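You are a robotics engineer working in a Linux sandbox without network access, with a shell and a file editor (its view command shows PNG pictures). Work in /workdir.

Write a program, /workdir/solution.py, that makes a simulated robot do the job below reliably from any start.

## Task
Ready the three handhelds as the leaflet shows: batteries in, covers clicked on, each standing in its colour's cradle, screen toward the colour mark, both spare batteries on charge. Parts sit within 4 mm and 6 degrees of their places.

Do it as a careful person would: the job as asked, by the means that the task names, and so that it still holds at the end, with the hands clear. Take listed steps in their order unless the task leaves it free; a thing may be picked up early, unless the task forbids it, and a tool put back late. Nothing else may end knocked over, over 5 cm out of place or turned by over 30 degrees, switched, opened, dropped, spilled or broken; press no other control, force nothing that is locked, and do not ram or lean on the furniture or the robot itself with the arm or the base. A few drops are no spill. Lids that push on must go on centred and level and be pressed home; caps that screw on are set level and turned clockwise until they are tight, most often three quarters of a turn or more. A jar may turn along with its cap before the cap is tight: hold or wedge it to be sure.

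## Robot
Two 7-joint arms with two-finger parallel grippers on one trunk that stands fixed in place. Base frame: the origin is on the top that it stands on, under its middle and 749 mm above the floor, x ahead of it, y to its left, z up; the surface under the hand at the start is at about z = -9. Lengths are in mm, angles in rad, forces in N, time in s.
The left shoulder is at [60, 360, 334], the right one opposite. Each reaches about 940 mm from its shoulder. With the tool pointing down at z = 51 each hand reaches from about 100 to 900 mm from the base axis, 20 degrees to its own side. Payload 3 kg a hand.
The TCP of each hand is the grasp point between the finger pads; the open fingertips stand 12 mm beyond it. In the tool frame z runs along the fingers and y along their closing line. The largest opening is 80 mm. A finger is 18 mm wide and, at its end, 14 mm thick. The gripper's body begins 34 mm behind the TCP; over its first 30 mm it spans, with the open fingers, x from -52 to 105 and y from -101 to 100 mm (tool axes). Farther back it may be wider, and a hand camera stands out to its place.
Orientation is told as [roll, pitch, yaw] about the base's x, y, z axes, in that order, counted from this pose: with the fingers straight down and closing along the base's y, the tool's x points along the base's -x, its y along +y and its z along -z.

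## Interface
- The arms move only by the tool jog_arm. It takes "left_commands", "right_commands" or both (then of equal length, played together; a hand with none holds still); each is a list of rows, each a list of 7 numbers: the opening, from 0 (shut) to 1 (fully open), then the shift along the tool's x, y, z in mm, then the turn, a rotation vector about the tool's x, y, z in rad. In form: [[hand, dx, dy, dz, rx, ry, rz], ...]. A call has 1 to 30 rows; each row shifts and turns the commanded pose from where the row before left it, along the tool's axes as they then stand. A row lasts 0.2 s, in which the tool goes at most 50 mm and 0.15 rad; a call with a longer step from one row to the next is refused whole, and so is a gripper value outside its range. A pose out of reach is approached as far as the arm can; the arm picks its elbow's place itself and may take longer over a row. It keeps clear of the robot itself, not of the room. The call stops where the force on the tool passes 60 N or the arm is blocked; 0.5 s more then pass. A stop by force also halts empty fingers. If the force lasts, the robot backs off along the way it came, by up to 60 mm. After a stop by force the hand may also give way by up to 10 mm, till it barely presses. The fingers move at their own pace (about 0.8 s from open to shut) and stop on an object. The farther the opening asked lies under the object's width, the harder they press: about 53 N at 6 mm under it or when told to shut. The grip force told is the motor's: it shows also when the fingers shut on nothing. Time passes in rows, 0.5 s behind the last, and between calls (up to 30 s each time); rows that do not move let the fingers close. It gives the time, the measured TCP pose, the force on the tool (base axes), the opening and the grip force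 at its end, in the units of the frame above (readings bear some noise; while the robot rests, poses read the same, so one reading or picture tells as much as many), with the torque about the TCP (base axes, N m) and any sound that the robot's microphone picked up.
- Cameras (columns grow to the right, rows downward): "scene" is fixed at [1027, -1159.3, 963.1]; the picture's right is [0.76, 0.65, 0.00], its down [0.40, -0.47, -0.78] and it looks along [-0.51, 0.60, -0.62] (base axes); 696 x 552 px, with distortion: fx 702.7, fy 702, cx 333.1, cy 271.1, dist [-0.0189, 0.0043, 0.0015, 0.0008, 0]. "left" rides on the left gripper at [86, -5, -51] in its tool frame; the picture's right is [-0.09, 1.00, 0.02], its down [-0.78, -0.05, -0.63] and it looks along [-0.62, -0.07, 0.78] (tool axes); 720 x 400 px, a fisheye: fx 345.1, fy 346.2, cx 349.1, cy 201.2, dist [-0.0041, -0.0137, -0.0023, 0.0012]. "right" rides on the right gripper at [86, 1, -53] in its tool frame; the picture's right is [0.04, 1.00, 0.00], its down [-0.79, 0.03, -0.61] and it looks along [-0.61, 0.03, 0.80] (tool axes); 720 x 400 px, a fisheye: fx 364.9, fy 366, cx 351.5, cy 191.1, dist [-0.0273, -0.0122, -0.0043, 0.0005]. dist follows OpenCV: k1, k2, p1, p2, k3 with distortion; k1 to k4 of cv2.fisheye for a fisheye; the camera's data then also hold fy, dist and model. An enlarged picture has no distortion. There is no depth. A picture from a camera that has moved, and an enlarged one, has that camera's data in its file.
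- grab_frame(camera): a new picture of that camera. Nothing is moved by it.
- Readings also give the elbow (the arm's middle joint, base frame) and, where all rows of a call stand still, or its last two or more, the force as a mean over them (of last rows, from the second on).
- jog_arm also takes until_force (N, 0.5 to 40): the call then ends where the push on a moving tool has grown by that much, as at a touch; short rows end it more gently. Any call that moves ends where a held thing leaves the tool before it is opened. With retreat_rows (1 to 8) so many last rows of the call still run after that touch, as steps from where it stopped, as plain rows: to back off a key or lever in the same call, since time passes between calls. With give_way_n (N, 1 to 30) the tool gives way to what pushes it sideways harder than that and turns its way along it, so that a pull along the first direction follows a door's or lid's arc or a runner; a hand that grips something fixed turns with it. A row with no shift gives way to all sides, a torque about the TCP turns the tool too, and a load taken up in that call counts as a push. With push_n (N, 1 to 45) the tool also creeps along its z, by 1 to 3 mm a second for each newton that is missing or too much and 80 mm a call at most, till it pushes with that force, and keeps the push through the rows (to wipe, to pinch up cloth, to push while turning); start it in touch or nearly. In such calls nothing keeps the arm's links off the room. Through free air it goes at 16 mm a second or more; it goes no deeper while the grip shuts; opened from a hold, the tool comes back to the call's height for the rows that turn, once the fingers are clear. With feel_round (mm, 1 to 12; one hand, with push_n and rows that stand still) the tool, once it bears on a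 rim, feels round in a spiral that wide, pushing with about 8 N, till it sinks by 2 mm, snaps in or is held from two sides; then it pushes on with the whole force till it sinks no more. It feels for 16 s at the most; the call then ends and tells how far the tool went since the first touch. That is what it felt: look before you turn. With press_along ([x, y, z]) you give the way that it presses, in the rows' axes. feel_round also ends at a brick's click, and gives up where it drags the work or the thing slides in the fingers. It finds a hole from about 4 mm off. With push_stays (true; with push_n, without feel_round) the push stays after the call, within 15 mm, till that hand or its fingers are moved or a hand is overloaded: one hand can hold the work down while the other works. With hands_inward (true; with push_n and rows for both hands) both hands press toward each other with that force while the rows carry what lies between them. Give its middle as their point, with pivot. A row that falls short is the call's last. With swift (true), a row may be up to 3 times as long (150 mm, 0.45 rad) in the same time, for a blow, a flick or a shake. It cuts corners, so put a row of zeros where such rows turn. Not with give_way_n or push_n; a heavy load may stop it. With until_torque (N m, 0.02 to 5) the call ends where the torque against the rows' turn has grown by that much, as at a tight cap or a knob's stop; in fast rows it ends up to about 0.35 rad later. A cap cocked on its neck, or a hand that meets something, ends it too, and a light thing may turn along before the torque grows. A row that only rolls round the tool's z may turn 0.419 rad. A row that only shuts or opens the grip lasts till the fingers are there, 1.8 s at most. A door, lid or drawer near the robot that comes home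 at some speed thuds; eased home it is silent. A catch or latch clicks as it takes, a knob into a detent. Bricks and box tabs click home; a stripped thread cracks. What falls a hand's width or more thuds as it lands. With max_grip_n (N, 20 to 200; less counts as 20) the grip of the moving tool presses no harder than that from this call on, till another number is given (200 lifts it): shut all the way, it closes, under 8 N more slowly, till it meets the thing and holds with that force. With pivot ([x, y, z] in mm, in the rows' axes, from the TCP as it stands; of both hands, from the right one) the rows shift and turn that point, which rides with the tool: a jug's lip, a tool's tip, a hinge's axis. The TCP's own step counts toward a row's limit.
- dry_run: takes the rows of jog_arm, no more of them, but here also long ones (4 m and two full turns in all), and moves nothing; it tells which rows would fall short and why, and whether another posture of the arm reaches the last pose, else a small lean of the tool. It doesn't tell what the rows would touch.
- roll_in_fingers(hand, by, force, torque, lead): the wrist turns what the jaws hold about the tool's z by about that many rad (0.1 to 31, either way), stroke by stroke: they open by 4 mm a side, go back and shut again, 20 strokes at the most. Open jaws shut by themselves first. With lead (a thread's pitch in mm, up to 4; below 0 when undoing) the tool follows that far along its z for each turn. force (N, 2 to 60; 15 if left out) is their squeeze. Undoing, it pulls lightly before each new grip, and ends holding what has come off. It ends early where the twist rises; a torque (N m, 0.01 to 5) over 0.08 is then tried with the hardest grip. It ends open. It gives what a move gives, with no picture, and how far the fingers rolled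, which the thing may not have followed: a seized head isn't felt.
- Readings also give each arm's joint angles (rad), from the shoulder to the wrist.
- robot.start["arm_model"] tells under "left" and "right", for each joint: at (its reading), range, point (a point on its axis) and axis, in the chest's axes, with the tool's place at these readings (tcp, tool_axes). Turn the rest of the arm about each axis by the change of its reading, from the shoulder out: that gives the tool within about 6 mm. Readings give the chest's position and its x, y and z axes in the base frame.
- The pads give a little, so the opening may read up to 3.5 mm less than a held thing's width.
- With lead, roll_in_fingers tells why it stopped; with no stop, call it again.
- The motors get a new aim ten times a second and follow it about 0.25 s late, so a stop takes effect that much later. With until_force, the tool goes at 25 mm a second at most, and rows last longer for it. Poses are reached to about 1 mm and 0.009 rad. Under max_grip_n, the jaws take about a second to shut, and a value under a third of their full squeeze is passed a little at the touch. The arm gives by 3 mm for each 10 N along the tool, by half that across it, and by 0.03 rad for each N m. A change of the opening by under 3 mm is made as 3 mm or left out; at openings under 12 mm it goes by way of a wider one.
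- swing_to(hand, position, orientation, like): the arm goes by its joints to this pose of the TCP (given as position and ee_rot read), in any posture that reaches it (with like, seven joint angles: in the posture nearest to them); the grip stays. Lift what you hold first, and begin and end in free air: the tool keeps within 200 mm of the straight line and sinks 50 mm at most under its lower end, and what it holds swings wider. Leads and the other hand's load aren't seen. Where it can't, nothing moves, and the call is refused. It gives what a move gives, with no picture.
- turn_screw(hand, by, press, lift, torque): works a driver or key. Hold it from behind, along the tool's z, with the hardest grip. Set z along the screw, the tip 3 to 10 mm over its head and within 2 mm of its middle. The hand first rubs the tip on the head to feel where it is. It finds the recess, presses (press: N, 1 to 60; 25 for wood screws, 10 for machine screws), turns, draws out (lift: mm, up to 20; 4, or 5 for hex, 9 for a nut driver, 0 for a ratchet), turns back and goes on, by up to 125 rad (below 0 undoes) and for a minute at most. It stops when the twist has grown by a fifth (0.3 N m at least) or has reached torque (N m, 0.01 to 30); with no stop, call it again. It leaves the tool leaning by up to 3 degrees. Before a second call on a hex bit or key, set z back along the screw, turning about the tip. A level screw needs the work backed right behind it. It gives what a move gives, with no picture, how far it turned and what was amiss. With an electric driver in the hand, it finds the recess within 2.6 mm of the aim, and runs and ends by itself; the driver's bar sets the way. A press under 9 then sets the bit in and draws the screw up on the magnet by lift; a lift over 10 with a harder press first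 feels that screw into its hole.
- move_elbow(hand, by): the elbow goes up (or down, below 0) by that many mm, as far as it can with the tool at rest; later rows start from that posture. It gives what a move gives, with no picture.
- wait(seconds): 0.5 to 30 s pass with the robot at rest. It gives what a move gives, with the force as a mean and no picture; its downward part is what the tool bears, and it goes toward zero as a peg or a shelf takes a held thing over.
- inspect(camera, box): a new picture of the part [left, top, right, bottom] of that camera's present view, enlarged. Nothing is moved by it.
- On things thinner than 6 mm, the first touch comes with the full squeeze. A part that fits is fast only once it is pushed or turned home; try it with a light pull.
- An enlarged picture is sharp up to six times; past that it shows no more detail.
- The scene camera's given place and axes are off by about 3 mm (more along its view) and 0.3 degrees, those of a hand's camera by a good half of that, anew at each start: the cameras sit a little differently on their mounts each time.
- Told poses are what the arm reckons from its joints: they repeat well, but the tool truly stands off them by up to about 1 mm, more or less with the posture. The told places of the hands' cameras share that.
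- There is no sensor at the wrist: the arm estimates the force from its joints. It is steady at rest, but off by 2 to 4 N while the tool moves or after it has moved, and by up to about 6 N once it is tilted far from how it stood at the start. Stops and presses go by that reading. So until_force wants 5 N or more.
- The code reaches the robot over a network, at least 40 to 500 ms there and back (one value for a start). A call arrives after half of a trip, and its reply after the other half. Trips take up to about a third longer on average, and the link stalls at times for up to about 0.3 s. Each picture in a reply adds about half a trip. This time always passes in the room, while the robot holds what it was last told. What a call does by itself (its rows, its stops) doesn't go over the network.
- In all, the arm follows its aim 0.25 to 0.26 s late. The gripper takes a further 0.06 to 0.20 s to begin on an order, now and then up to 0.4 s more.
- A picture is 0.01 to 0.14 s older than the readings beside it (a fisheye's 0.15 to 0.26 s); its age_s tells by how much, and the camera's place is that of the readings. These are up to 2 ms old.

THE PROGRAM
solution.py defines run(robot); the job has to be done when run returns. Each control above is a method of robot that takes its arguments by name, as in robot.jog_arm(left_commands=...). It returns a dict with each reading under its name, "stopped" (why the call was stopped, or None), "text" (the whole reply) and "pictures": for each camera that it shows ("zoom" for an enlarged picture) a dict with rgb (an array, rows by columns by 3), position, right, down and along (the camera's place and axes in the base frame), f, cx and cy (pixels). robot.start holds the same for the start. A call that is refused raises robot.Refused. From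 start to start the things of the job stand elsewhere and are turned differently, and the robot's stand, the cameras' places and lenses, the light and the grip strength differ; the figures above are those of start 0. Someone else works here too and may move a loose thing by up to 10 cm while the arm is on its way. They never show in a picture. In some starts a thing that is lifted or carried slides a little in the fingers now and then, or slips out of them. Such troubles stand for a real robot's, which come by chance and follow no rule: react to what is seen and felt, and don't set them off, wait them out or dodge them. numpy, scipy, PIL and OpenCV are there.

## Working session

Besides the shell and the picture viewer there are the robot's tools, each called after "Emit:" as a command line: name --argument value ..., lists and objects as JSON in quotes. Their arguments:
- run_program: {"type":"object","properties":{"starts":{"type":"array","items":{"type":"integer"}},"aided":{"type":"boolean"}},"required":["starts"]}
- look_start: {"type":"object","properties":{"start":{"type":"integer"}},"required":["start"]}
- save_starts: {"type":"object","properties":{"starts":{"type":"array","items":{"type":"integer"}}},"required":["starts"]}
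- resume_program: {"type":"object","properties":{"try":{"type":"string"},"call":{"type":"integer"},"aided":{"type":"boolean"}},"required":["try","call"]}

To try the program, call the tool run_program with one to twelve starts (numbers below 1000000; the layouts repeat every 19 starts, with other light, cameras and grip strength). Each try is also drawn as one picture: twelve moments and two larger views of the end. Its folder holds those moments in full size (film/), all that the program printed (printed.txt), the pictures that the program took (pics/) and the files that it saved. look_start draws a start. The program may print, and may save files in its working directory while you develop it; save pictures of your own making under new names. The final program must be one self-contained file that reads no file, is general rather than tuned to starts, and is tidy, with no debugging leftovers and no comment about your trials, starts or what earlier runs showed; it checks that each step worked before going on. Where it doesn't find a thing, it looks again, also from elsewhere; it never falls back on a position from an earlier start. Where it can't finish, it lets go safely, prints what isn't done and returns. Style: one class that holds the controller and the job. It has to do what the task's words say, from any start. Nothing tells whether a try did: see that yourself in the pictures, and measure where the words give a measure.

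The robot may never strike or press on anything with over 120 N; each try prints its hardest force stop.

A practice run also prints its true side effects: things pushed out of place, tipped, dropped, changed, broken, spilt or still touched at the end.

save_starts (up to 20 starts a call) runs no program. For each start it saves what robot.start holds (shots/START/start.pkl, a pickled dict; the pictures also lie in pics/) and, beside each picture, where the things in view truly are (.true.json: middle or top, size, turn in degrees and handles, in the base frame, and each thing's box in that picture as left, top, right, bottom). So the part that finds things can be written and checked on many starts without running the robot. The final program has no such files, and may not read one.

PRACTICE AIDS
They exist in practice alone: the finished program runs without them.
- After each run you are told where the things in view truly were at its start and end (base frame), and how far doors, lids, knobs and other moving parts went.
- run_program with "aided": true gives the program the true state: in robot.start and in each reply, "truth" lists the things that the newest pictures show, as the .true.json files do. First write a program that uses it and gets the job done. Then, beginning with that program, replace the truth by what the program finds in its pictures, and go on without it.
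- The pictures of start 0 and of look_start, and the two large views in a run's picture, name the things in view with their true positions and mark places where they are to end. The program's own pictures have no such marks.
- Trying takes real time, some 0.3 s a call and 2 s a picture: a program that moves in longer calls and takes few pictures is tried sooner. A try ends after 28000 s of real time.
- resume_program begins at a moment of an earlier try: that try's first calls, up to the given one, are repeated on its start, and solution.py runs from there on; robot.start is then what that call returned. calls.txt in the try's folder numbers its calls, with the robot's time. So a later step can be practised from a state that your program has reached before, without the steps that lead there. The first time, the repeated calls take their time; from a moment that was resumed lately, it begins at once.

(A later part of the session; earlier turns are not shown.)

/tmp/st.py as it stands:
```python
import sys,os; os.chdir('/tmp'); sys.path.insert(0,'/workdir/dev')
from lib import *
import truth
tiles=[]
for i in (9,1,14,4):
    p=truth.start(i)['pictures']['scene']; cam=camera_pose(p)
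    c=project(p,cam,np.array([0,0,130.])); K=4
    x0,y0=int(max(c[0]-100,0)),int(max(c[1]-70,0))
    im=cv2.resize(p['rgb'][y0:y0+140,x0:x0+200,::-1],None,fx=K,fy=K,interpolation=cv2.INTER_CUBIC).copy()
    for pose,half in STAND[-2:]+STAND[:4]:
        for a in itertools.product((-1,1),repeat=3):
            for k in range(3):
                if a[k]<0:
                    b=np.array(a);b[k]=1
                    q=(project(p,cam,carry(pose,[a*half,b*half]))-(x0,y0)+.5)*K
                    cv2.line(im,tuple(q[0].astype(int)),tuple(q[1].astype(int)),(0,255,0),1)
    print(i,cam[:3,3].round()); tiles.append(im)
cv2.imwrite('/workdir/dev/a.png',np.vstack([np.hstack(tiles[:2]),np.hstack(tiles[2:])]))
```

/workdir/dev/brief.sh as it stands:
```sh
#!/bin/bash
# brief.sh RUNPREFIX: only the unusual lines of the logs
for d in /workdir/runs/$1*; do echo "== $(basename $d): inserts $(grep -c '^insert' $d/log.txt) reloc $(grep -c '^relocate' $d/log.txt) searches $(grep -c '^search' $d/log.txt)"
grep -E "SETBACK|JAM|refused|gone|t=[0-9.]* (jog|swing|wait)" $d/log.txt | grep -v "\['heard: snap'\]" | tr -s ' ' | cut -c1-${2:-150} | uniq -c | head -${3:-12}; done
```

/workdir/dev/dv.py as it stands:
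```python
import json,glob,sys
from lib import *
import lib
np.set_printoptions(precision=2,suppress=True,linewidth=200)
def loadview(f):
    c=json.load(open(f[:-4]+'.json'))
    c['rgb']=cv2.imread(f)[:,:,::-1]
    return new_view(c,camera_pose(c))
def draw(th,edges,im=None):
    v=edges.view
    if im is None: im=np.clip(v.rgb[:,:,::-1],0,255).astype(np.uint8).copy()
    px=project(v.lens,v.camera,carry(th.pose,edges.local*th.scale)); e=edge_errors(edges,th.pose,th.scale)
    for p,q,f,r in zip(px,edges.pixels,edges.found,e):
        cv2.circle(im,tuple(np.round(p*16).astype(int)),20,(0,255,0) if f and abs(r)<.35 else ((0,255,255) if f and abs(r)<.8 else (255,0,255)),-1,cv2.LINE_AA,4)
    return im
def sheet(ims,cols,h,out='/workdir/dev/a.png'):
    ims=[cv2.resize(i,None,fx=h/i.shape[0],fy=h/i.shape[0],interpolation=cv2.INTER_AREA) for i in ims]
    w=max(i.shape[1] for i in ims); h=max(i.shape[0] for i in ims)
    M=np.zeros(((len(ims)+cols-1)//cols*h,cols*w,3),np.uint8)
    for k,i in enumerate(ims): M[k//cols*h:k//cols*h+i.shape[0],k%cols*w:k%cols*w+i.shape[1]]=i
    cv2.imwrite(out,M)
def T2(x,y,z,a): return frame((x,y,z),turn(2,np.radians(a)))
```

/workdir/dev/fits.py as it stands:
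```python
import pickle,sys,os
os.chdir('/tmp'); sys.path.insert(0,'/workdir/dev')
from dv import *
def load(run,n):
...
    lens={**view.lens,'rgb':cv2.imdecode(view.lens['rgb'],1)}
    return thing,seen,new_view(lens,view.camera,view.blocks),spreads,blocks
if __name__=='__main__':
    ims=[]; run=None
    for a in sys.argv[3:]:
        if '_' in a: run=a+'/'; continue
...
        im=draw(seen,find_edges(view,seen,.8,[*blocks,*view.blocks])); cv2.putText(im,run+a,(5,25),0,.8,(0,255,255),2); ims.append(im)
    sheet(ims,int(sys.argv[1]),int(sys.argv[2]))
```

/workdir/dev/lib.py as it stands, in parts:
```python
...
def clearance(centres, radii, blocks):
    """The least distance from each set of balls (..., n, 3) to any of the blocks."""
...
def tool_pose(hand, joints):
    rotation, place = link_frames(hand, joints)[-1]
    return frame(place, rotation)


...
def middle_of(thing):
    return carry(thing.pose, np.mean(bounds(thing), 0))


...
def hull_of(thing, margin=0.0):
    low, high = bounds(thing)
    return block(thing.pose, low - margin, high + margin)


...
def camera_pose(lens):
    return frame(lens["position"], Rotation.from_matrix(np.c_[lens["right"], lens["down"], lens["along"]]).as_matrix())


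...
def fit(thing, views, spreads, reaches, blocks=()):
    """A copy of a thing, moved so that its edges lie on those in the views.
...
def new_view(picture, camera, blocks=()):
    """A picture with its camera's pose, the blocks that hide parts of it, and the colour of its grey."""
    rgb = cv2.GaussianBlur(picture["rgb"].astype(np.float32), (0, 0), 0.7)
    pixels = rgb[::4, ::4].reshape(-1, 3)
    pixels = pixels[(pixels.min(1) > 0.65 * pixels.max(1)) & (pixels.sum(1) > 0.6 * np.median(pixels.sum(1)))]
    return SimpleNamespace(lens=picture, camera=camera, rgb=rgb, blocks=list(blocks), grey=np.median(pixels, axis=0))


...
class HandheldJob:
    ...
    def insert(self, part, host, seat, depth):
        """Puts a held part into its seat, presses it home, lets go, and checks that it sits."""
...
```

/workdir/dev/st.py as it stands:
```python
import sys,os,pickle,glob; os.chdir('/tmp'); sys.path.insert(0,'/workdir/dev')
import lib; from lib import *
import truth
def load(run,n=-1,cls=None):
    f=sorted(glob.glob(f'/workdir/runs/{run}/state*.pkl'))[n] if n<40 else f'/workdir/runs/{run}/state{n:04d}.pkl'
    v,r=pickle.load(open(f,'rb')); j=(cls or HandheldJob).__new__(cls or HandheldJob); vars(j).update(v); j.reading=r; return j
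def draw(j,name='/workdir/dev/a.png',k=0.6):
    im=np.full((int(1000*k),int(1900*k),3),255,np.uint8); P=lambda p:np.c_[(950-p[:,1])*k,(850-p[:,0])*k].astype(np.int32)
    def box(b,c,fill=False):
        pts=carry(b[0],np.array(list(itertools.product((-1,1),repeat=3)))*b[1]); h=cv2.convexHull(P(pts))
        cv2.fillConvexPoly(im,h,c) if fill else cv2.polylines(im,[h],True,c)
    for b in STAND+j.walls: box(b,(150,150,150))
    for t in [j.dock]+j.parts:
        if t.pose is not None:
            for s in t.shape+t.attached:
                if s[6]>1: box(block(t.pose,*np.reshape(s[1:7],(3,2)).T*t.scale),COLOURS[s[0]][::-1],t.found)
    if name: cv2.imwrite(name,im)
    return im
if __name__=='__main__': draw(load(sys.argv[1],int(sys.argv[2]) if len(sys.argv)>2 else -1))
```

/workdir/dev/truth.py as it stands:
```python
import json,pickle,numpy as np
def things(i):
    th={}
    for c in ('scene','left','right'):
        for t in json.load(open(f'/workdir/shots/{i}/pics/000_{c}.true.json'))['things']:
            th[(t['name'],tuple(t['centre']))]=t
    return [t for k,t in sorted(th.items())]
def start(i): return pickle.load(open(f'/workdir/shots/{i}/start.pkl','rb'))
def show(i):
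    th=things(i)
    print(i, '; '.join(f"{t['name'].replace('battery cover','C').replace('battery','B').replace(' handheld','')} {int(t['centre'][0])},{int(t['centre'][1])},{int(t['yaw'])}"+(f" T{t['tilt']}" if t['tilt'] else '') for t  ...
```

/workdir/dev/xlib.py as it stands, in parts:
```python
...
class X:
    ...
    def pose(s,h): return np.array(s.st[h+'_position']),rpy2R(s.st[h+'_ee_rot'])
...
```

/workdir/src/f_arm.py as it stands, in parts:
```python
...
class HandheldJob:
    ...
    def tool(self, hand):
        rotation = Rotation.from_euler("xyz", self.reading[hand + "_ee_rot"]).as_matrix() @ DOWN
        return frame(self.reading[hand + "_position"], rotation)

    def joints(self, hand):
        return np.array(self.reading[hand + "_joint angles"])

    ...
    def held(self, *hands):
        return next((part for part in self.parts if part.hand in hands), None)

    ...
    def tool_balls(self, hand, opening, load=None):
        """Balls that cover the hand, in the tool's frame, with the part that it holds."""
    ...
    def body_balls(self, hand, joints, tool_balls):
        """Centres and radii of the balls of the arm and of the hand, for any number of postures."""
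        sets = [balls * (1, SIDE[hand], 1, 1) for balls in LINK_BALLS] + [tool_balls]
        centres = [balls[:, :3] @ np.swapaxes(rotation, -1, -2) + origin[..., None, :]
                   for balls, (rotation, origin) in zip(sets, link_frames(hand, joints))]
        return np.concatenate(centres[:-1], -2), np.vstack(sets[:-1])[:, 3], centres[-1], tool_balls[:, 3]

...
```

Emit:
run_program --starts '[1,14,2,7,8,10,12,13,15,17,18,19]'

```text
start 1: the program ran to its end; ended at 1229 s after 640 calls; force stops 0; side effects: none; picture: runs/021_start1/film.png
truly, at the start (base frame, mm): red handheld middle [301.0, -186.0, 8.0], turned 89.0 degrees; battery middle [255.0, -102.0, -1.0], turned 44.0 degrees; yellow handheld middle [280.0, 11.0, 8.0], turned -74.0 degrees; battery middle [325.0, -399.0, -1.0], turned 36.0 degrees; blue handheld middle [248.0, -274.0, 8.0], turned 83.0 degrees; battery middle [437.0, -641.0, -1.0], turned 16.0 degrees; battery middle [454.0, -522.0, -1.0], turned 26.0 degrees; battery middle [403.0, 219.0, -1.0], turned 124.0 degrees; battery cover middle [132.0, 219.0, 0.0], turned 101.0 degrees; battery cover middle [112.0, 70.0, 0.0], turned 59.0 degrees; battery cover middle [362.0, -522.0, 0.0], turned -166.0 degrees; leaflet middle [629.0, -261.0, 125.0], turned -79.0 degrees
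truly, at the end (base frame, mm): red handheld middle [421.0, 6.0, 89.0], turned 93.0 degrees; yellow handheld middle [431.0, -90.0, 89.0], turned 92.0 degrees; battery middle [433.0, -330.0, 36.0], turned -88.0 degrees; blue handheld middle [429.0, -186.0, 89.0], turned 93.0 degrees; battery middle [431.0, -265.0, 36.0], turned -88.0 degrees; battery cover middle [437.0, -186.0, 76.0], turned 93.0 degrees; battery cover middle [429.0, 7.0, 76.0], turned -87.0 degrees; battery cover middle [437.0, -90.0, 76.0], turned -88.0 degrees

start 14: the program ran to its end; ended at 759 s after 456 calls; force stops 0; side effects: none; picture: runs/021_start14/film.png
truly, at the start (base frame, mm): red handheld middle [248.0, 383.0, 12.0], turned 99.0 degrees; battery middle [199.0, 490.0, 4.0], turned 119.0 degrees; yellow handheld middle [54.0, 143.0, 12.0], turned 121.0 degrees; battery middle [248.0, 83.0, 4.0], turned -42.0 degrees; blue handheld middle [244.0, 298.0, 12.0], turned -75.0 degrees; battery middle [106.0, -35.0, 4.0], turned -66.0 degrees; battery middle [212.0, -135.0, 4.0], turned 168.0 degrees; battery middle [286.0, -44.0, 4.0], turned -158.0 degrees; battery cover middle [397.0, -99.0, 5.0], turned -40.0 degrees; battery cover middle [364.0, 643.0, 5.0], turned 124.0 degrees; battery cover middle [79.0, 564.0, 5.0], turned 34.0 degrees; leaflet middle [559.0, 310.0, 141.0], turned -90.0 degrees
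truly, at the end (base frame, mm): red handheld middle [388.0, 449.0, 93.0], turned 90.0 degrees; battery middle [386.0, 112.0, 40.0], turned -90.0 degrees; yellow handheld middle [387.0, 352.0, 93.0], turned 90.0 degrees; blue handheld middle [388.0, 257.0, 93.0], turned 90.0 degrees; battery middle [386.0, 177.0, 40.0], turned -90.0 degrees; battery cover middle [395.0, 449.0, 80.0], turned 90.0 degrees; battery cover middle [395.0, 257.0, 80.0], turned -90.0 degrees

start 2: the program ran to its end; ended at 796 s after 422 calls; force stops 0; side effects: none; picture: runs/021_start2/film.png
truly, at the start (base frame, mm): red handheld middle [218.0, -123.0, 11.0], turned 83.0 degrees; battery middle [237.0, -614.0, 3.0], turned -142.0 degrees; yellow handheld middle [296.0, -333.0, 11.0], turned -6.0 degrees; battery middle [147.0, -510.0, 3.0], turned -123.0 degrees; blue handheld middle [197.0, -46.0, 11.0], turned -97.0 degrees; battery middle [236.0, -494.0, 3.0], turned -117.0 degrees; battery middle [296.0, 302.0, 3.0], turned -140.0 degrees; battery middle [142.0, -226.0, 3.0], turned 30.0 degrees; battery cover middle [326.0, 111.0, 4.0], turned 50.0 degrees; battery cover middle [458.0, -496.0, 4.0], turned 167.0 degrees; battery cover middle [142.0, 99.0, 4.0], turned 58.0 degrees; leaflet middle [605.0, -30.0, 131.0], turned -96.0 degrees
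truly, at the end (base frame, mm): red handheld middle [414.0, -4.0, 88.0], turned 87.0 degrees; yellow handheld middle [411.0, -95.0, 88.0], turned 87.0 degrees; battery middle [395.0, -324.0, 37.0], turned 87.0 degrees; blue handheld middle [405.0, -187.0, 88.0], turned 87.0 degrees; battery middle [398.0, -263.0, 37.0], turned -93.0 degrees; battery cover middle [418.0, -95.0, 76.0], turned -93.0 degrees; battery cover middle [412.0, -187.0, 76.0], turned -93.0 degrees

start 7: the program ran to its end; ended at 759 s after 397 calls; force stops 0; side effects: none; picture: runs/021_start7/film.png
truly, at the start (base frame, mm): red handheld middle [194.0, 233.0, 12.0], turned -88.0 degrees; battery middle [256.0, 38.0, 4.0], turned -176.0 degrees; yellow handheld middle [257.0, 486.0, 12.0], turned -73.0 degrees; battery middle [393.0, 593.0, 4.0], turned 39.0 degrees; blue handheld middle [255.0, 359.0, 12.0], turned -91.0 degrees; battery middle [123.0, 121.0, 4.0], turned 66.0 degrees; battery middle [208.0, 693.0, 4.0], turned -85.0 degrees; battery middle [120.0, 533.0, 4.0], turned -33.0 degrees; battery cover middle [304.0, -142.0, 4.0], turned 49.0 degrees; battery cover middle [517.0, 49.0, 4.0], turned -9.0 degrees; battery cover middle [153.0, -54.0, 4.0], turned 158.0 degrees; leaflet middle [611.0, 466.0, 122.0], turned -87.0 degrees
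truly, at the end (base frame, mm): red handheld middle [407.0, 467.0, 89.0], turned 89.0 degrees; yellow handheld middle [406.0, 375.0, 89.0], turned 89.0 degrees; blue handheld middle [403.0, 282.0, 89.0], turned 89.0 degrees; battery middle [398.0, 204.0, 39.0], turned 90.0 degrees; battery middle [397.0, 142.0, 39.0], turned 89.0 degrees; battery cover middle [414.0, 467.0, 78.0], turned -91.0 degrees; battery cover middle [411.0, 282.0, 78.0], turned -91.0 degrees; battery cover middle [413.0, 374.0, 78.0], turned 89.0 degrees

start 8: the program ran to its end; ended at 642 s after 391 calls; force stops 0; side effects: none; picture: runs/021_start8/film.png
truly, at the start (base frame, mm): red handheld middle [367.0, -291.0, 5.0], turned 122.0 degrees; battery middle [84.0, 37.0, -3.0], turned -56.0 degrees; yellow handheld middle [311.0, -184.0, 5.0], turned -28.0 degrees; battery middle [397.0, -515.0, -3.0], turned -176.0 degrees; battery middle [559.0, -598.0, -3.0], turned 17.0 degrees; battery middle [359.0, -414.0, -3.0], turned -79.0 degrees; battery middle [193.0, 76.0, -3.0], turned 0.0 degrees; battery cover middle [505.0, -494.0, -2.0], turned 131.0 degrees; battery cover middle [174.0, -11.0, -2.0], turned 136.0 degrees; battery cover middle [760.0, -361.0, -2.0], turned -82.0 degrees; leaflet middle [588.0, 30.0, 116.0], turned -37.0 degrees
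truly, at the end (base frame, mm): red handheld middle [354.0, -25.0, 79.0], turned 129.0 degrees; battery middle [508.0, -221.0, 31.0], turned 130.0 degrees; yellow handheld middle [410.0, -93.0, 79.0], turned 129.0 degrees; blue handheld middle [464.0, -162.0, 79.0], turned 129.0 degrees; battery middle [545.0, -267.0, 31.0], turned 129.0 degrees; battery cover middle [469.0, -158.0, 68.0], turned -51.0 degrees; battery cover middle [359.0, -21.0, 68.0], turned -51.0 degrees

start 10: the program ran to its end; ended at 846 s after 479 calls; force stops 0; side effects: none; picture: runs/021_start10/film.png
truly, at the start (base frame, mm): red handheld middle [290.0, -175.0, 5.0], turned 91.0 degrees; battery middle [309.0, -491.0, -2.0], turned 1.0 degrees; yellow handheld middle [285.0, -370.0, 5.0], turned 82.0 degrees; battery middle [380.0, -687.0, -2.0], turned -18.0 degrees; blue handheld middle [203.0, -269.0, 5.0], turned 100.0 degrees; battery middle [270.0, 47.0, -2.0], turned -139.0 degrees; battery middle [97.0, -44.0, -2.0], turned 0.0 degrees; battery middle [208.0, -458.0, -2.0], turned 99.0 degrees; battery cover middle [420.0, -630.0, -1.0], turned 64.0 degrees; battery cover middle [439.0, 11.0, -1.0], turned 140.0 degrees; battery cover middle [184.0, -565.0, -1.0], turned 132.0 degrees; leaflet middle [659.0, -320.0, 130.0], turned -100.0 degrees
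truly, at the end (base frame, mm): red handheld middle [417.0, -124.0, 77.0], turned 89.0 degrees; yellow handheld middle [415.0, -209.0, 77.0], turned 89.0 degrees; blue handheld middle [412.0, -294.0, 77.0], turned 89.0 degrees; battery middle [408.0, -367.0, 30.0], turned 89.0 degrees; battery middle [407.0, -425.0, 30.0], turned 89.0 degrees; battery cover middle [424.0, -124.0, 67.0], turned 89.0 degrees

start 12: the program ran to its end; ended at 748 s after 463 calls; force stops 0; side effects: none; picture: runs/021_start12/film.png
truly, at the start (base frame, mm): red handheld middle [208.0, 226.0, 10.0], turned 131.0 degrees; battery middle [452.0, -205.0, 2.0], turned 73.0 degrees; yellow handheld middle [294.0, -124.0, 10.0], turned -74.0 degrees; battery middle [84.0, -223.0, 2.0], turned 0.0 degrees; blue handheld middle [305.0, 9.0, 10.0], turned -96.0 degrees; battery middle [231.0, -227.0, 2.0], turned 144.0 degrees; battery middle [378.0, 523.0, 2.0], turned 71.0 degrees; battery middle [320.0, 317.0, 2.0], turned 103.0 degrees; battery cover middle [543.0, -291.0, 3.0], turned 19.0 degrees; battery cover middle [170.0, 476.0, 3.0], turned 168.0 degrees; battery cover middle [330.0, -290.0, 3.0], turned -61.0 degrees; leaflet middle [682.0, -2.0, 121.0], turned -85.0 degrees
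truly, at the end (base frame, mm): red handheld middle [418.0, 229.0, 86.0], turned 97.0 degrees; yellow handheld middle [428.0, 139.0, 86.0], turned 97.0 degrees; battery middle [445.0, -27.0, 36.0], turned 98.0 degrees; blue handheld middle [440.0, 49.0, 86.0], turned 97.0 degrees; battery middle [453.0, -87.0, 36.0], turned 98.0 degrees; battery cover middle [447.0, 50.0, 75.0], turned -83.0 degrees; battery cover middle [435.0, 140.0, 75.0], turned 97.0 degrees

start 13: the program ran to its end; ended at 762 s after 452 calls; force stops 0; side effects: none; picture: runs/021_start13/film.png
truly, at the start (base frame, mm): red handheld middle [291.0, -164.0, 14.0], turned -105.0 degrees; battery middle [465.0, -376.0, 5.0], turned -135.0 degrees; yellow handheld middle [267.0, 14.0, 14.0], turned 71.0 degrees; battery middle [319.0, -339.0, 5.0], turned -65.0 degrees; blue handheld middle [168.0, 206.0, 14.0], turned 135.0 degrees; battery middle [210.0, -278.0, 5.0], turned -13.0 degrees; battery middle [113.0, -231.0, 5.0], turned 105.0 degrees; battery middle [412.0, -297.0, 5.0], turned -121.0 degrees; battery cover middle [300.0, 252.0, 6.0], turned 174.0 degrees; battery cover middle [257.0, 386.0, 6.0], turned -155.0 degrees; battery cover middle [365.0, 426.0, 6.0], turned -156.0 degrees; leaflet middle [617.0, -102.0, 128.0], turned -96.0 degrees
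truly, at the end (base frame, mm): red handheld middle [457.0, 172.0, 95.0], turned 85.0 degrees; yellow handheld middle [448.0, 76.0, 95.0], turned 85.0 degrees; blue handheld middle [440.0, -22.0, 95.0], turned 85.0 degrees; battery middle [426.0, -167.0, 42.0], turned -96.0 degrees; battery middle [432.0, -102.0, 42.0], turned -95.0 degrees; battery cover middle [448.0, -23.0, 83.0], turned -95.0 degrees; battery cover middle [455.0, 75.0, 83.0], turned -95.0 degrees; battery cover middle [464.0, 171.0, 83.0], turned 85.0 degrees

start 15: the program ran to its end; ended at 771 s after 414 calls; force stops 0; side effects: none; picture: runs/021_start15/film.png
truly, at the start (base frame, mm): red handheld middle [248.0, 15.0, 5.0], turned -104.0 degrees; battery middle [350.0, 391.0, -3.0], turned -150.0 degrees; yellow handheld middle [247.0, 258.0, 5.0], turned -85.0 degrees; battery middle [348.0, -223.0, -3.0], turned -32.0 degrees; blue handheld middle [182.0, 125.0, 5.0], turned -84.0 degrees; battery middle [476.0, -207.0, -3.0], turned 149.0 degrees; battery middle [173.0, 595.0, -3.0], turned -107.0 degrees; battery cover middle [310.0, 120.0, -2.0], turned -162.0 degrees; battery cover middle [236.0, 418.0, -2.0], turned -7.0 degrees; battery cover middle [353.0, -101.0, -2.0], turned -179.0 degrees; leaflet middle [682.0, 250.0, 119.0], turned -84.0 degrees
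truly, at the end (base frame, mm): red handheld middle [421.0, 293.0, 82.0], turned 90.0 degrees; battery middle [416.0, 33.0, 32.0], turned 89.0 degrees; yellow handheld middle [420.0, 202.0, 82.0], turned 90.0 degrees; blue handheld middle [420.0, 110.0, 82.0], turned 90.0 degrees; battery middle [417.0, -27.0, 32.0], turned 90.0 degrees; battery cover middle [427.0, 110.0, 70.0], turned -90.0 degrees; battery cover middle [427.0, 201.0, 70.0], turned 90.0 degrees; battery cover middle [428.0, 293.0, 70.0], turned -90.0 degrees

start 17: the program ran to its end; ended at 486 s after 258 calls; force stops 0; side effects: none; picture: runs/021_start17/film.png
truly, at the start (base frame, mm): red handheld middle [290.0, 53.0, 6.0], turned -98.0 degrees; battery middle [392.0, 326.0, -2.0], turned -146.0 degrees; yellow handheld middle [209.0, -139.0, 6.0], turned -157.0 degrees; battery middle [275.0, -307.0, -2.0], turned -75.0 degrees; blue handheld middle [267.0, 175.0, 6.0], turned -119.0 degrees; battery middle [495.0, -204.0, -2.0], turned 13.0 degrees; battery middle [128.0, 33.0, -2.0], turned 36.0 degrees; battery middle [183.0, -333.0, -2.0], turned 54.0 degrees; battery cover middle [0.0, 180.0, -1.0], turned 111.0 degrees; battery cover middle [200.0, 501.0, -1.0], turned 99.0 degrees; battery cover middle [458.0, -287.0, -1.0], turned 84.0 degrees; leaflet middle [614.0, 90.0, 128.0], turned -96.0 degrees
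truly, at the end (base frame, mm): red handheld middle [290.0, 54.0, 6.0], turned -98.0 degrees; battery middle [257.0, 182.0, 10.0], turned -119.0 degrees; yellow handheld middle [211.0, -137.0, 6.0], turned -157.0 degrees; battery middle [279.0, 55.0, 10.0], turned -98.0 degrees; blue handheld middle [268.0, 176.0, 6.0], turned -119.0 degrees; battery middle [128.0, 33.0, -2.0], turned 36.0 degrees; battery middle [183.0, -333.0, -2.0], turned 54.0 degrees; battery cover middle [258.0, 181.0, 13.0], turned -120.0 degrees; battery cover middle [200.0, 501.0, -1.0], turned 99.0 degrees; battery cover middle [207.0, -126.0, 13.0], turned 23.0 degrees
Stopped, as no hand gets at the parts. Not done: the red handheld's cover, the red handheld in its cradle, the yellow handheld in its cradle, the blue handheld in its cradle, a spare battery, a spare battery.

start 18: the program ran to its end; ended at 981 s after 479 calls; force stops 0; side effects: none; picture: runs/021_start18/film.png
truly, at the start (base frame, mm): red handheld middle [244.0, 321.0, 11.0], turned 142.0 degrees; battery middle [152.0, 646.0, 3.0], turned 88.0 degrees; yellow handheld middle [256.0, 85.0, 11.0], turned 114.0 degrees; battery middle [97.0, 47.0, 3.0], turned 107.0 degrees; blue handheld middle [283.0, 210.0, 11.0], turned -77.0 degrees; battery middle [231.0, -189.0, 3.0], turned 138.0 degrees; battery middle [107.0, 244.0, 3.0], turned 167.0 degrees; battery middle [301.0, -98.0, 3.0], turned -151.0 degrees; battery cover middle [386.0, -198.0, 4.0], turned -76.0 degrees; battery cover middle [244.0, 520.0, 4.0], turned -62.0 degrees; battery cover middle [88.0, -195.0, 4.0], turned 145.0 degrees; leaflet middle [586.0, 239.0, 120.0], turned -92.0 degrees
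truly, at the end (base frame, mm): red handheld middle [391.0, 353.0, 83.0], turned 95.0 degrees; yellow handheld middle [399.0, 267.0, 83.0], turned 96.0 degrees; battery middle [412.0, 109.0, 36.0], turned -85.0 degrees; blue handheld middle [407.0, 181.0, 83.0], turned 96.0 degrees; battery middle [107.0, 244.0, 3.0], turned 167.0 degrees; battery cover middle [398.0, 354.0, 72.0], turned -85.0 degrees; battery cover middle [406.0, 268.0, 72.0], turned 96.0 degrees; battery cover middle [413.0, 182.0, 72.0], turned -84.0 degrees
Stopped, as no hand gets at the parts. Not done: a spare battery.

start 19: the program ran to its end; ended at 783 s after 449 calls; force stops 0; side effects: none; picture: runs/021_start19/film.png
truly, at the start (base frame, mm): red handheld middle [411.0, -348.0, 6.0], turned -58.0 degrees; battery middle [388.0, -506.0, -2.0], turned 132.0 degrees; yellow handheld middle [236.0, -224.0, 6.0], turned -26.0 degrees; battery middle [640.0, -433.0, -2.0], turned -71.0 degrees; blue handheld middle [268.0, -464.0, 6.0], turned -114.0 degrees; battery middle [596.0, -549.0, -2.0], turned 39.0 degrees; battery middle [123.0, 83.0, -2.0], turned 132.0 degrees; battery middle [485.0, -533.0, -2.0], turned -34.0 degrees; battery cover middle [493.0, -624.0, -2.0], turned 21.0 degrees; battery cover middle [209.0, -92.0, -2.0], turned -60.0 degrees; battery cover middle [130.0, -210.0, -2.0], turned 148.0 degrees; leaflet middle [544.0, 58.0, 129.0], turned -34.0 degrees
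truly, at the end (base frame, mm): red handheld middle [354.0, -74.0, 83.0], turned 130.0 degrees; battery middle [558.0, -320.0, 32.0], turned 131.0 degrees; yellow handheld middle [413.0, -144.0, 83.0], turned 130.0 degrees; blue handheld middle [471.0, -214.0, 83.0], turned 130.0 degrees; battery middle [518.0, -274.0, 32.0], turned 130.0 degrees; battery cover middle [476.0, -209.0, 71.0], turned -50.0 degrees; battery cover middle [419.0, -139.0, 71.0], turned 130.0 degrees; battery cover middle [359.0, -69.0, 71.0], turned -50.0 degrees
```

```bash
cd /workdir && dev/brief.sh 021 170 8; for r in runs/021*; do echo $r $(grep -A14 -E "^insert .* handheld" $r/log.txt | grep "home" | sed 's/home//; s/sup.*\[/#/; s/tilt//' | tr -s ' '); done
```

```text
== 021_start1: inserts 12 reloc 9 searches 12
      2 SETBACK the cover can't be taken as planned
      1  refused right [[-0.33, 0.18, 0.05, 2.66, -1.94, 0.55, -0.44], [-0.12, -0.54, 0.3, 2.79, -2.51, -0.02, -3.58]]
      1  refused right [[-0.23, -0.18, 0.17, 2.73, -2.22, 0.26, -2.01], [-0.12, -0.54, 0.3, 2.79, -2.51, -0.02, -3.58]]
      1 SETBACK the battery can't go in as it is held
== 021_start10: inserts 12 reloc 7 searches 8
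      1 SETBACK the battery or a part near it has been moved
      1  refused left [[-0.59, -0.28, 1.75, 2.92, 1.02, 0.33, -0.7], [0.82, 0.52, 0.32, 2.07, -0.29, 0.59, -1.78]]
      1  refused right [[-0.83, 0.27, 0.03, 2.53, -0.02, 0.34, -2.04], [0.59, 0.19, -0.78, 2.71, -2.71, -0.32, -0.45]]
      1  refused right [[-0.12, 0.23, -0.38, 2.62, -1.37, 0.01, -1.25], [0.59, 0.19, -0.78, 2.71, -2.71, -0.32, -0.45]]
      1  refused left [[0.35, 0.38, 0.68, 2.48, -0.58, 0.43, -2.66], [0.94, 0.69, 0.42, 1.81, -0.4, 0.72, -1.39]]
      1  refused left [[0.64, 0.53, 0.55, 2.15, -0.49, 0.58, -2.03], [0.94, 0.69, 0.42, 1.81, -0.4, 0.72, -1.39]]
      1  refused left [[0.79, 0.61, 0.49, 1.98, -0.45, 0.65, -1.71], [0.94, 0.69, 0.42, 1.81, -0.4, 0.72, -1.39]]
      1 JAM
== 021_start12: inserts 11 reloc 5 searches 36
      1 SETBACK the red handheld or a part near it has been moved
== 021_start13: inserts 12 reloc 5 searches 9
      1  t=396.4 swing_to ['stopped (left hand): the held thing left the tool; the commanded pose is now the measured one']
      1 SETBACK the left arm was stopped on its way
      1  t=678.9 jog_arm ['stopped in row 3 (left hand): the held thing left the tool; the commanded pose is now the measured one']
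      1 SETBACK the battery isn't in the fingers
      1 SETBACK the fingers missed the battery
== 021_start14: inserts 11 reloc 6 searches 6
      1  refused left [[-0.91, 0.3, 0.95, 2.65, 2.48, -0.39, -2.34], [-1.17, -0.59, 0.88, 2.12, 2.12, 0.36, -2.51]]
      1  refused left [[-0.91, 0.3, 0.95, 2.65, 2.48, -0.39, -2.34], [-1.04, -0.15, 0.91, 2.39, 2.3, -0.02, -2.42]]
      1  refused left [[0.26, -0.91, -0.4, 2.7, -0.06, 1.11, 0.4], [0.43, 0.79, -1.31, 2.53, 1.23, 0.82, 1.81]]
      1  refused right [[0.23, -0.23, 0.3, 2.21, 0.08, 1.32, 0.28], [0.93, 0.44, 0.61, 2.27, 0.18, 0.76, 0.84]]
      1  refused right [[0.58, 0.11, 0.45, 2.24, 0.13, 1.04, 0.56], [0.93, 0.44, 0.61, 2.27, 0.18, 0.76, 0.84]]
      1  t=568.7 jog_arm ['right hand out of reach, approached as far as the arm can: row 5 (row 5: the arm would meet the other arm; short by 6.0 mm and 0.0 rad)']
      1 SETBACK the right arm falls short
      1  refused right [[0.3, 1.05, 1.2, 2.22, -0.77, 0.96, 1.48], [0.08, 0.49, 1.18, 2.24, -0.59, 1.26, 0.09]]
== 021_start15: inserts 11 reloc 5 searches 5
      1 SETBACK the cover can't be taken as planned
      1 SETBACK the yellow handheld can't be taken as planned
== 021_start17: inserts 5 reloc 2 searches 11
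      1 SETBACK the fingers missed the cover
      6 SETBACK no hand gets at the parts
== 021_start18: inserts 10 reloc 6 searches 10
      1  refused right [[0.11, 0.22, 0.84, 2.71, 2.6, -0.32, 0.61], [1.07, 0.53, 0.15, 2.01, -0.12, 0.62, 1.07]]
      1  refused right [[0.11, 0.22, 0.84, 2.71, 2.6, -0.32, 0.61], [0.59, 0.38, 0.49, 2.36, 1.24, 0.15, 0.84]]
      1  refused left [[-1.4, 0.23, 0.85, 2.7, 2.58, -0.33, 0.47], [-0.95, -0.14, 1.27, 2.76, 1.85, 0.12, 0.52]]
      1  refused right [[-0.22, 0.31, 0.91, 2.64, 2.45, -0.39, -1.81], [1.15, 0.52, 0.07, 2.01, -0.06, 0.62, 1.03]]
      1  refused right [[-0.22, 0.31, 0.91, 2.64, 2.45, -0.39, -1.81], [0.47, 0.41, 0.49, 2.33, 1.2, 0.11, -0.39]]
      1  t=764.1 jog_arm ["left hand out of reach, approached as far as the arm can: row 2 (row 2: the arm would meet the robot's body; short by 16.0 mm and 0.0 rad)"]
      1 SETBACK the left arm falls short
      1  t=805.6 swing_to ['heard: thud', 'stopped (right hand): the held thing left the tool; the commanded pose is now the measured one']
== 021_start19: inserts 13 reloc 6 searches 9
      1  refused right [[-0.17, 0.49, -0.16, 2.13, 0.15, 0.52, 0.44], [0.16, 0.15, -0.75, 2.74, -2.79, -0.31, -0.49]]
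      1  refused right [[-0.0, 0.32, -0.46, 2.44, -1.32, 0.11, -0.02], [0.16, 0.15, -0.75, 2.74, -2.79, -0.31, -0.49]]
      1 SETBACK the battery can't go in as it is held
      1  refused right [[0.16, 0.15, -0.74, 2.74, -2.79, -0.31, -0.49], [-0.38, 0.49, 0.16, 2.14, -0.14, 0.52, -2.21]]
      1  refused right [[0.16, 0.15, -0.74, 2.74, -2.79, -0.31, -0.49], [-0.11, 0.32, -0.29, 2.44, -1.47, 0.11, -1.35]]
      1 SETBACK the right arm can't reach
      1 SETBACK the fingers missed the battery
      1  refused right [[-0.48, 0.12, -0.18, 2.76, 1.43, 0.72, 0.41], [-0.12, 0.57, 0.42, 1.69, -0.5, 1.78, -3.38]]
== 021_start2: inserts 11 reloc 4 searches 7
      1  t=610.5 jog_arm ['stopped in row 7 (right hand): the held thing left the tool; the commanded pose is now the measured one']
      1 SETBACK the yellow handheld isn't in the fingers
      1  refused right [[-0.48, 0.13, -0.33, 2.79, -0.17, 1.09, -0.1], [0.03, 0.19, 0.04, 2.4, 0.07, 1.24, -3.07]]
      1  refused right [[-0.65, -0.32, -0.06, 2.64, -1.07, -0.16, -3.51], [0.25, -0.21, -0.06, 2.97, -2.58, 0.19, -3.58]]
      1  refused right [[-0.65, -0.32, -0.06, 2.64, -1.07, -0.16, -3.51], [-0.2, -0.26, -0.06, 2.8, -1.83, 0.02, -3.54]]
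== 021_start7: inserts 11 reloc 4 searches 5
== 021_start8: inserts 11 reloc 3 searches 5
      1 SETBACK the battery or a part near it has been moved
      1  refused right [[0.62, 0.18, -0.39, 2.73, -1.31, -0.07, -1.09], [1.77, 0.26, -0.88, 2.66, -2.58, -0.37, -0.14]]
      1  refused right [[-0.14, -0.22, 1.05, 2.43, 1.03, 0.85, 1.42], [0.34, 0.24, 0.87, 2.66, 2.61, -0.37, 1.15]]
runs/021_start1 [ 0.21 0.34 -0.39] 12 #51] [-0.55 0.07 -0.67] 3 #58] [-0.63 -0.71 -0.3 ] 2 #64]
runs/021_start10 [ 0.77 -1.31 -0.93] 1 #45] [-0.58 0.22 0.02] 7 #51] [1.05 0.41 0.18] 20 #58]
runs/021_start12 [-0.15 -0.44 -0.46] 7 #40] [-0.63 0.1 -0.1 ] 4 #46] [ 0.43 -0.4 -0.16] 5 #52]
runs/021_start13 [-0.34 -0.1 0.28] 1 #41] [-0.38 0.35 0.05] 3 #45] [ 0.4 -0.11 0.18] 2 #52]
runs/021_start14 [-0.05 -0.58 -0.98] 8 #38] [-0.71 0.13 -0.23] 7 #44] [ 0.34 -0.83 -0.23] 11 #51]
runs/021_start15 [0.54 0.21 0.04] 5 #39] [-0.37 -0.32 -1.48] 4 #46] [-0.07 -0.6 -1.58] 6 #53]
runs/021_start17
runs/021_start18 [-0. 0.08 -1.55] 2 #39] [ 1.02 -0.45 -1.06] 22 #45] [0.31 0.79 0.32] 1 #51]
runs/021_start19 [-0.74 -0.31 -0.1 ] 2 #46] [-0.1 0.64 -1.77] 9 #50] [-0.63 -0.02 -2.27] 9 #57]
runs/021_start2 [-1.34 0.19 -2.24] 1 #38] [-0.54 -0.25 -0.5 ] 2 #44] [1.43 0.69 0.17] 20 #52]
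runs/021_start7 [-0.94 0.44 -0.05] 2 #42] [-1.54 -0.83 -1.45] 2 #46] [ 0.76 -0.33 -1.16] 11 #51]
runs/021_start8 [-0.09 -0.54 -0.32] 4 #40] [0.62 0.61 0.53] 4 #46] [-0.08 0.03 0.04] 5 #53]
```

```bash
cd /workdir && grep -A9 -E "^insert .* handheld" runs/021_start1/log.txt | grep -E "insert|in \[|press|home" | cut -c1-120; python3 dev/fits.py 3 400 021_start1 51 58 64
```

```text
insert yellow handheld t=832.3
    in [-0.05 -0.5  -0.34] [-3.4 -1.9 -1.5]
    press [ 0.6 -0.3 -0. ] [-4.3 -3.4  6.6] False
  home [ 0.21  0.34 -0.39] tilt 12 sup 0.98 cov 0.72 [51]
insert red handheld t=933.8
    in [ 0.01  0.2  -0.65] [-2.3 -2.5  1.1]
    press [0.4 0.3 1.3] [-2.5 -3.5  8.3] False
  home [-0.55  0.07 -0.67] tilt 3 sup 1.00 cov 0.72 [58]
insert blue handheld t=1029.6
    in [-0.64 -1.24  0.15] [-3.3  0.5  3.1]
    press [ 1.3 -0.2  2.1] [-3.5  0.1 10.9] False
  home [-0.63 -0.71 -0.3 ] tilt 2 sup 0.99 cov 0.72 [64]
```

View /workdir/dev/a.png

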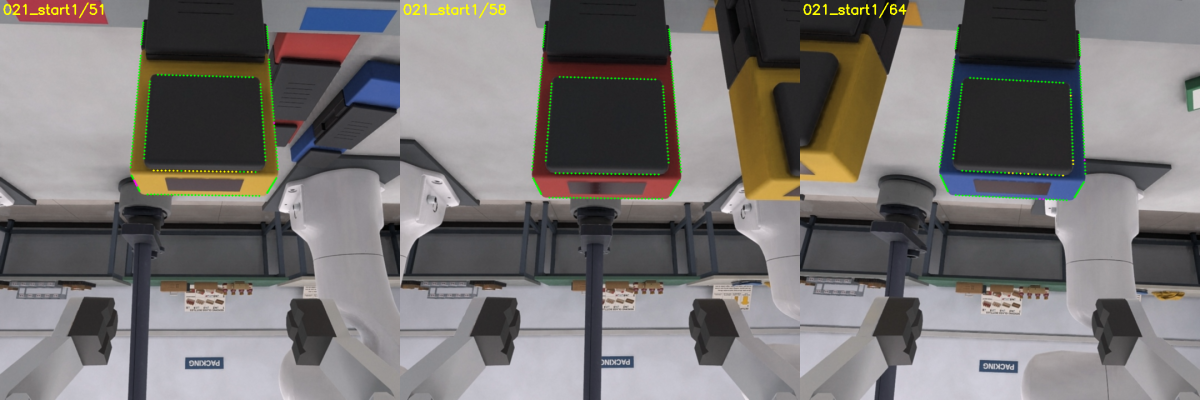

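```bash
cd /workdir && python3 -c "
from PIL import Image
im=Image.open('runs/021_start1/film.png'); print(im.size)
w,h=im.size
im.crop((0,h-h*2//5,w,h)).save('dev/a.png')"; tail -32 runs/021_start1/log.txt | grep -v -E "spot|lower" | cut -c1-140
```

```text
(1280, 1000)
  see battery d [-1.96  1.22  1.56] r [ 1. 63.  3.] sup 0.99 cov 0.88 [66]
  see dock d [6.13 2.38 0.58] r [  0.   0. -18.] sup 1.00 cov 0.11 [67]
    in [-0.59 -0.51 -0.19] [-4.5  1.5  5.9]
    press [-0.6 -0.6  1.8] [-4.4  1.1  9.8] False
  home [ 0.02 -0.24  0.1 ] tilt 7 sup 0.92 cov 0.52 [68]
choose cost 4.11 ('a spare battery', 'right', array([ 455., -523.,   -1.]))
pick battery right t=1108.2
  see battery d [0.99 0.43 0.59] r [0. 0. 3.] sup 1.00 cov 1.00 [69]
    grip 37.9 of 38.3 [ 0.6   0.64 -0.06] [0.3 2.4 2.2]
insert battery t=1132.3
   refused right [[-0.33, 0.18, 0.05, 2.66, -1.94, 0.55, -0.44], [-0.12, -0.54, 0.3, 2.79, -2.51, -0.02, -3.58]]
   refused right [[-0.23, -0.18, 0.17, 2.73, -2.22, 0.26, -2.01], [-0.12, -0.54, 0.3, 2.79, -2.51, -0.02, -3.58]]
  see battery d [-0.23  1.02 -0.07] r [-5.  8. -4.] sup 0.99 cov 0.85 [70]
  see dock d [-1.85 -1.9   0.29] r [0. 0. 6.] sup 0.90 cov 0.11 [71]
SETBACK the battery can't go in as it is held
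choose cost inf None
relocate battery right [ 439. -263.] -> [ 280. -214.] cost 2.99
  see battery d [-0.35  0.02 -0.11] r [ 4. -3. -0.] sup 1.00 cov 0.85 [72]
choose cost 2.56 ('a spare battery', 'left', array([ 280., -214.,   -1.]))
pick battery left t=1175.0
  see battery d [ 0.75 -0.11  0.84] r [ 0.  0. -6.] sup 0.98 cov 1.00 [73]
    grip 38.1 of 38.3 [-0.6  -0.17  0.16] [ 0.9 -1.1  1.8]
insert battery t=1198.7
  see battery d [ 0.4   0.28 -0.22] r [-3. -1.  4.] sup 0.97 cov 0.84 [74]
  see dock d [-0.    2.13 -0.06] r [ 0.  0. -2.] sup 0.89 cov 0.13 [75]
    in [-0.02  0.01 -0.13] [-1.8  1.1  6.4]
    press [ 0.  -0.4  1.9] [-0.8  2.4 13. ] False
  home [-0.3   0.07 -0.64] tilt 13 sup 0.98 cov 0.51 [76]
```

View /workdir/dev/a.png

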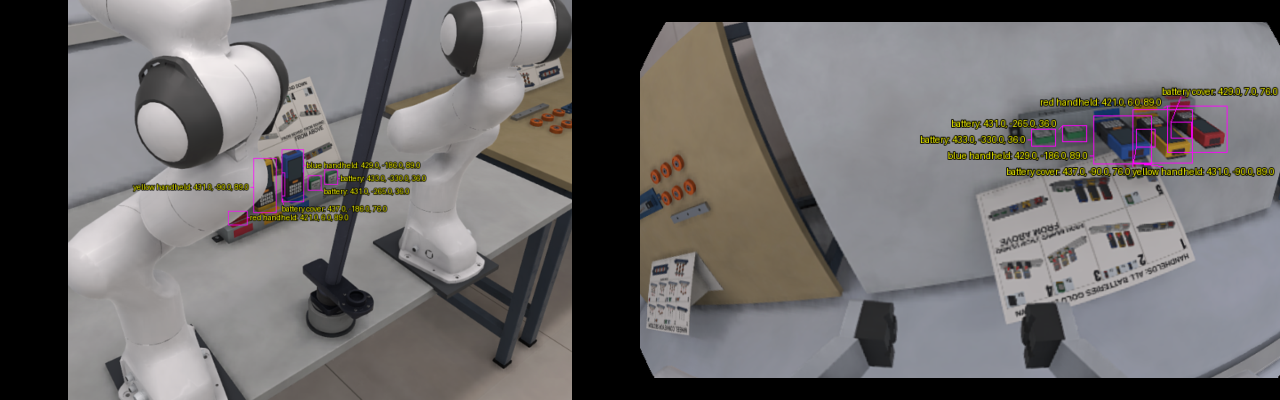

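```bash
cd /workdir && cat dev/fits.py | head -20; cat > /tmp/t.py <<'E'
import sys; sys.path.insert(0,'/workdir/dev')
from st import *
import json
from PIL import Image
run='021_start1'
j=load(run); y=[p for p in j.parts if p.name=='yellow handheld'][0]
print(y.pose.round(3), middle_of(y))
fs=sorted(glob.glob(f'/workdir/runs/{run}/pics/*.png'))
calls={int(l.split()[0]):l.split()[1] for l in open(f'/workdir/runs/{run}/calls.txt') if l[0].isdigit()}
for f in fs[-34:]:
    d=json.load(open(f[:-4]+'.json')); d['rgb']=np.array(Image.open(f).convert('RGB'))
    v=new_view(d,camera_pose(d))
    s=fit(y,[v],(3,3,3,.02,.08,.03,0),(10,6,3,1.5,.8),[hull_of(j.dock,1)])
    n=int(f.split('/')[-1][:3])
    if s.coverage>.15 and s.support>.4: print(f.split('/')[-1],calls.get(n),middle_of(s).round(1),(s.pose[:3,0]*1000).round(),round(s.support,2),round(s.coverage,2))
E
python3 /tmp/t.py
```

```text
import pickle,sys,os
os.chdir('/tmp'); sys.path.insert(0,'/workdir/dev')
from dv import *
def load(run,n):
    thing,seen,view,spreads,blocks=pickle.load(open(f'/workdir/runs/{run}/fit{n:03d}.pkl','rb'))
    lens={**view.lens,'rgb':cv2.imdecode(view.lens['rgb'],1)}
    return thing,seen,new_view(lens,view.camera,view.blocks),spreads,blocks
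if __name__=='__main__':
    ims=[]; run=None
    for a in sys.argv[3:]:
        if '_' in a: run=a+'/'; continue
        thing,seen,view,spreads,blocks=load(run[:-1],int(a))
        im=draw(seen,find_edges(view,seen,.8,[*blocks,*view.blocks])); cv2.putText(im,run+a,(5,25),0,.8,(0,255,255),2); ims.append(im)
    sheet(ims,int(sys.argv[1]),int(sys.argv[2]))
[[ -0.012   0.04    0.999 410.995]
 [ -0.001  -0.999   0.04  -90.369]
 [  1.     -0.      0.012  76.524]
 [  0.      0.      0.      1.   ]] [425.5152969  -89.78870077  88.98466844]
498_zoom.png 978.2 [425.  -88.1  84.6] [ -24.   -0. 1000.] 0.98 0.72
527_right.png 1027.3 [426.5 -93.6  88.1] [ -17.    9. 1000.] 0.71 0.29
539_zoom.png 1051.5 [426.8 -87.9  84.6] [   6.    6. 1000.] 0.99 0.49
549_zoom.png 1071.5 [424.9 -87.4  85.2] [  13.    9. 1000.] 1.0 0.39
578_right.png 1122.7 [426.4 -93.7  88.4] [  -9.    7. 1000.] 0.59 0.21
590_zoom.png 1144.5 [430.2 -87.9  82.8] [ 62.   6. 998.] 1.0 0.47
600_zoom.png 1164.0 [429.8 -89.   84.8] [ 67.   4. 998.] 0.99 0.39
654_right.png None [433.7 -91.5  85.3] [ 65.  -9. 998.] 1.0 0.29
```

```bash
cd /workdir && sed -n 580,592p runs/021_start1/calls.txt | tr '\n' ';'; echo; cat > /tmp/t.py <<'E'
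import sys; sys.path.insert(0,'/workdir/dev')
from st import *
run='021_start1'
print(sorted(os.listdir('/workdir/runs/'+run))[-5:])
j=load(run,-2); y=[p for p in j.parts if p.name=='yellow handheld'][0]
print(j.joints('right'), j.tool('right')[:3,3])
a,b=np.array([[-0.33, 0.18, 0.05, 2.66, -1.94, 0.55, -0.44], [-0.12, -0.54, 0.3, 2.79, -2.51, -0.02, -3.58]])
tb=j.tool_balls('right',38,j.held('right'))
for q in np.linspace(a,b,9):
    arm,ar,t,tr=j.body_balls('right',q,tb)
    c=clearance(arm[:,None],ar[:,None],[hull_of(y)]); d=clearance(t[:,None],tr[:,None],[hull_of(y)])
    print(tool_pose('right',q)[:3,3].round(),c.min().round(),c.argmin(),d.min().round(),d.argmin(),len(tb))
E
python3 /tmp/t.py
```

```text
580 1126.1 s jog_arm;581 1127.0 s jog_arm;582 1128.7 s jog_arm;583 1130.1 s jog_arm;584 1132.3 s jog_arm;585 1136.0 s swing_to;586 1138.3 s swing_to;587 1140.3 s swing_to;588 1141.8 s swing_to;589 1143.0 s swing_to;590 1144.5 s wait;591 1144.7 s inspect;592 1147.3 s jog_arm;
['state1005.pkl', 'state1057.pkl', 'state1108.pkl', 'state1147.pkl', 'state1175.pkl']
[ 0.244 -0.342 -0.033  2.862 -2.555  0.281 -3.588] [ 422.  -264.5  200.4]
[ 444. -501.   79.] 209.0 21 244.0 66 88
[ 464. -466.  108.] 206.0 21 201.0 66 88
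[ 476. -430.  138.] 204.0 22 173.0 66 88
[ 481. -395.  166.] 198.0 23 162.0 56 88
[ 478. -362.  192.] 190.0 23 146.0 69 88
[ 470. -332.  215.] 187.0 23 106.0 69 88
[ 457. -305.  236.] 189.0 23 99.0 69 88
[ 440. -282.  254.] 196.0 23 129.0 69 88
[ 421. -264.  269.] 207.0 23 123.0 55 88
```

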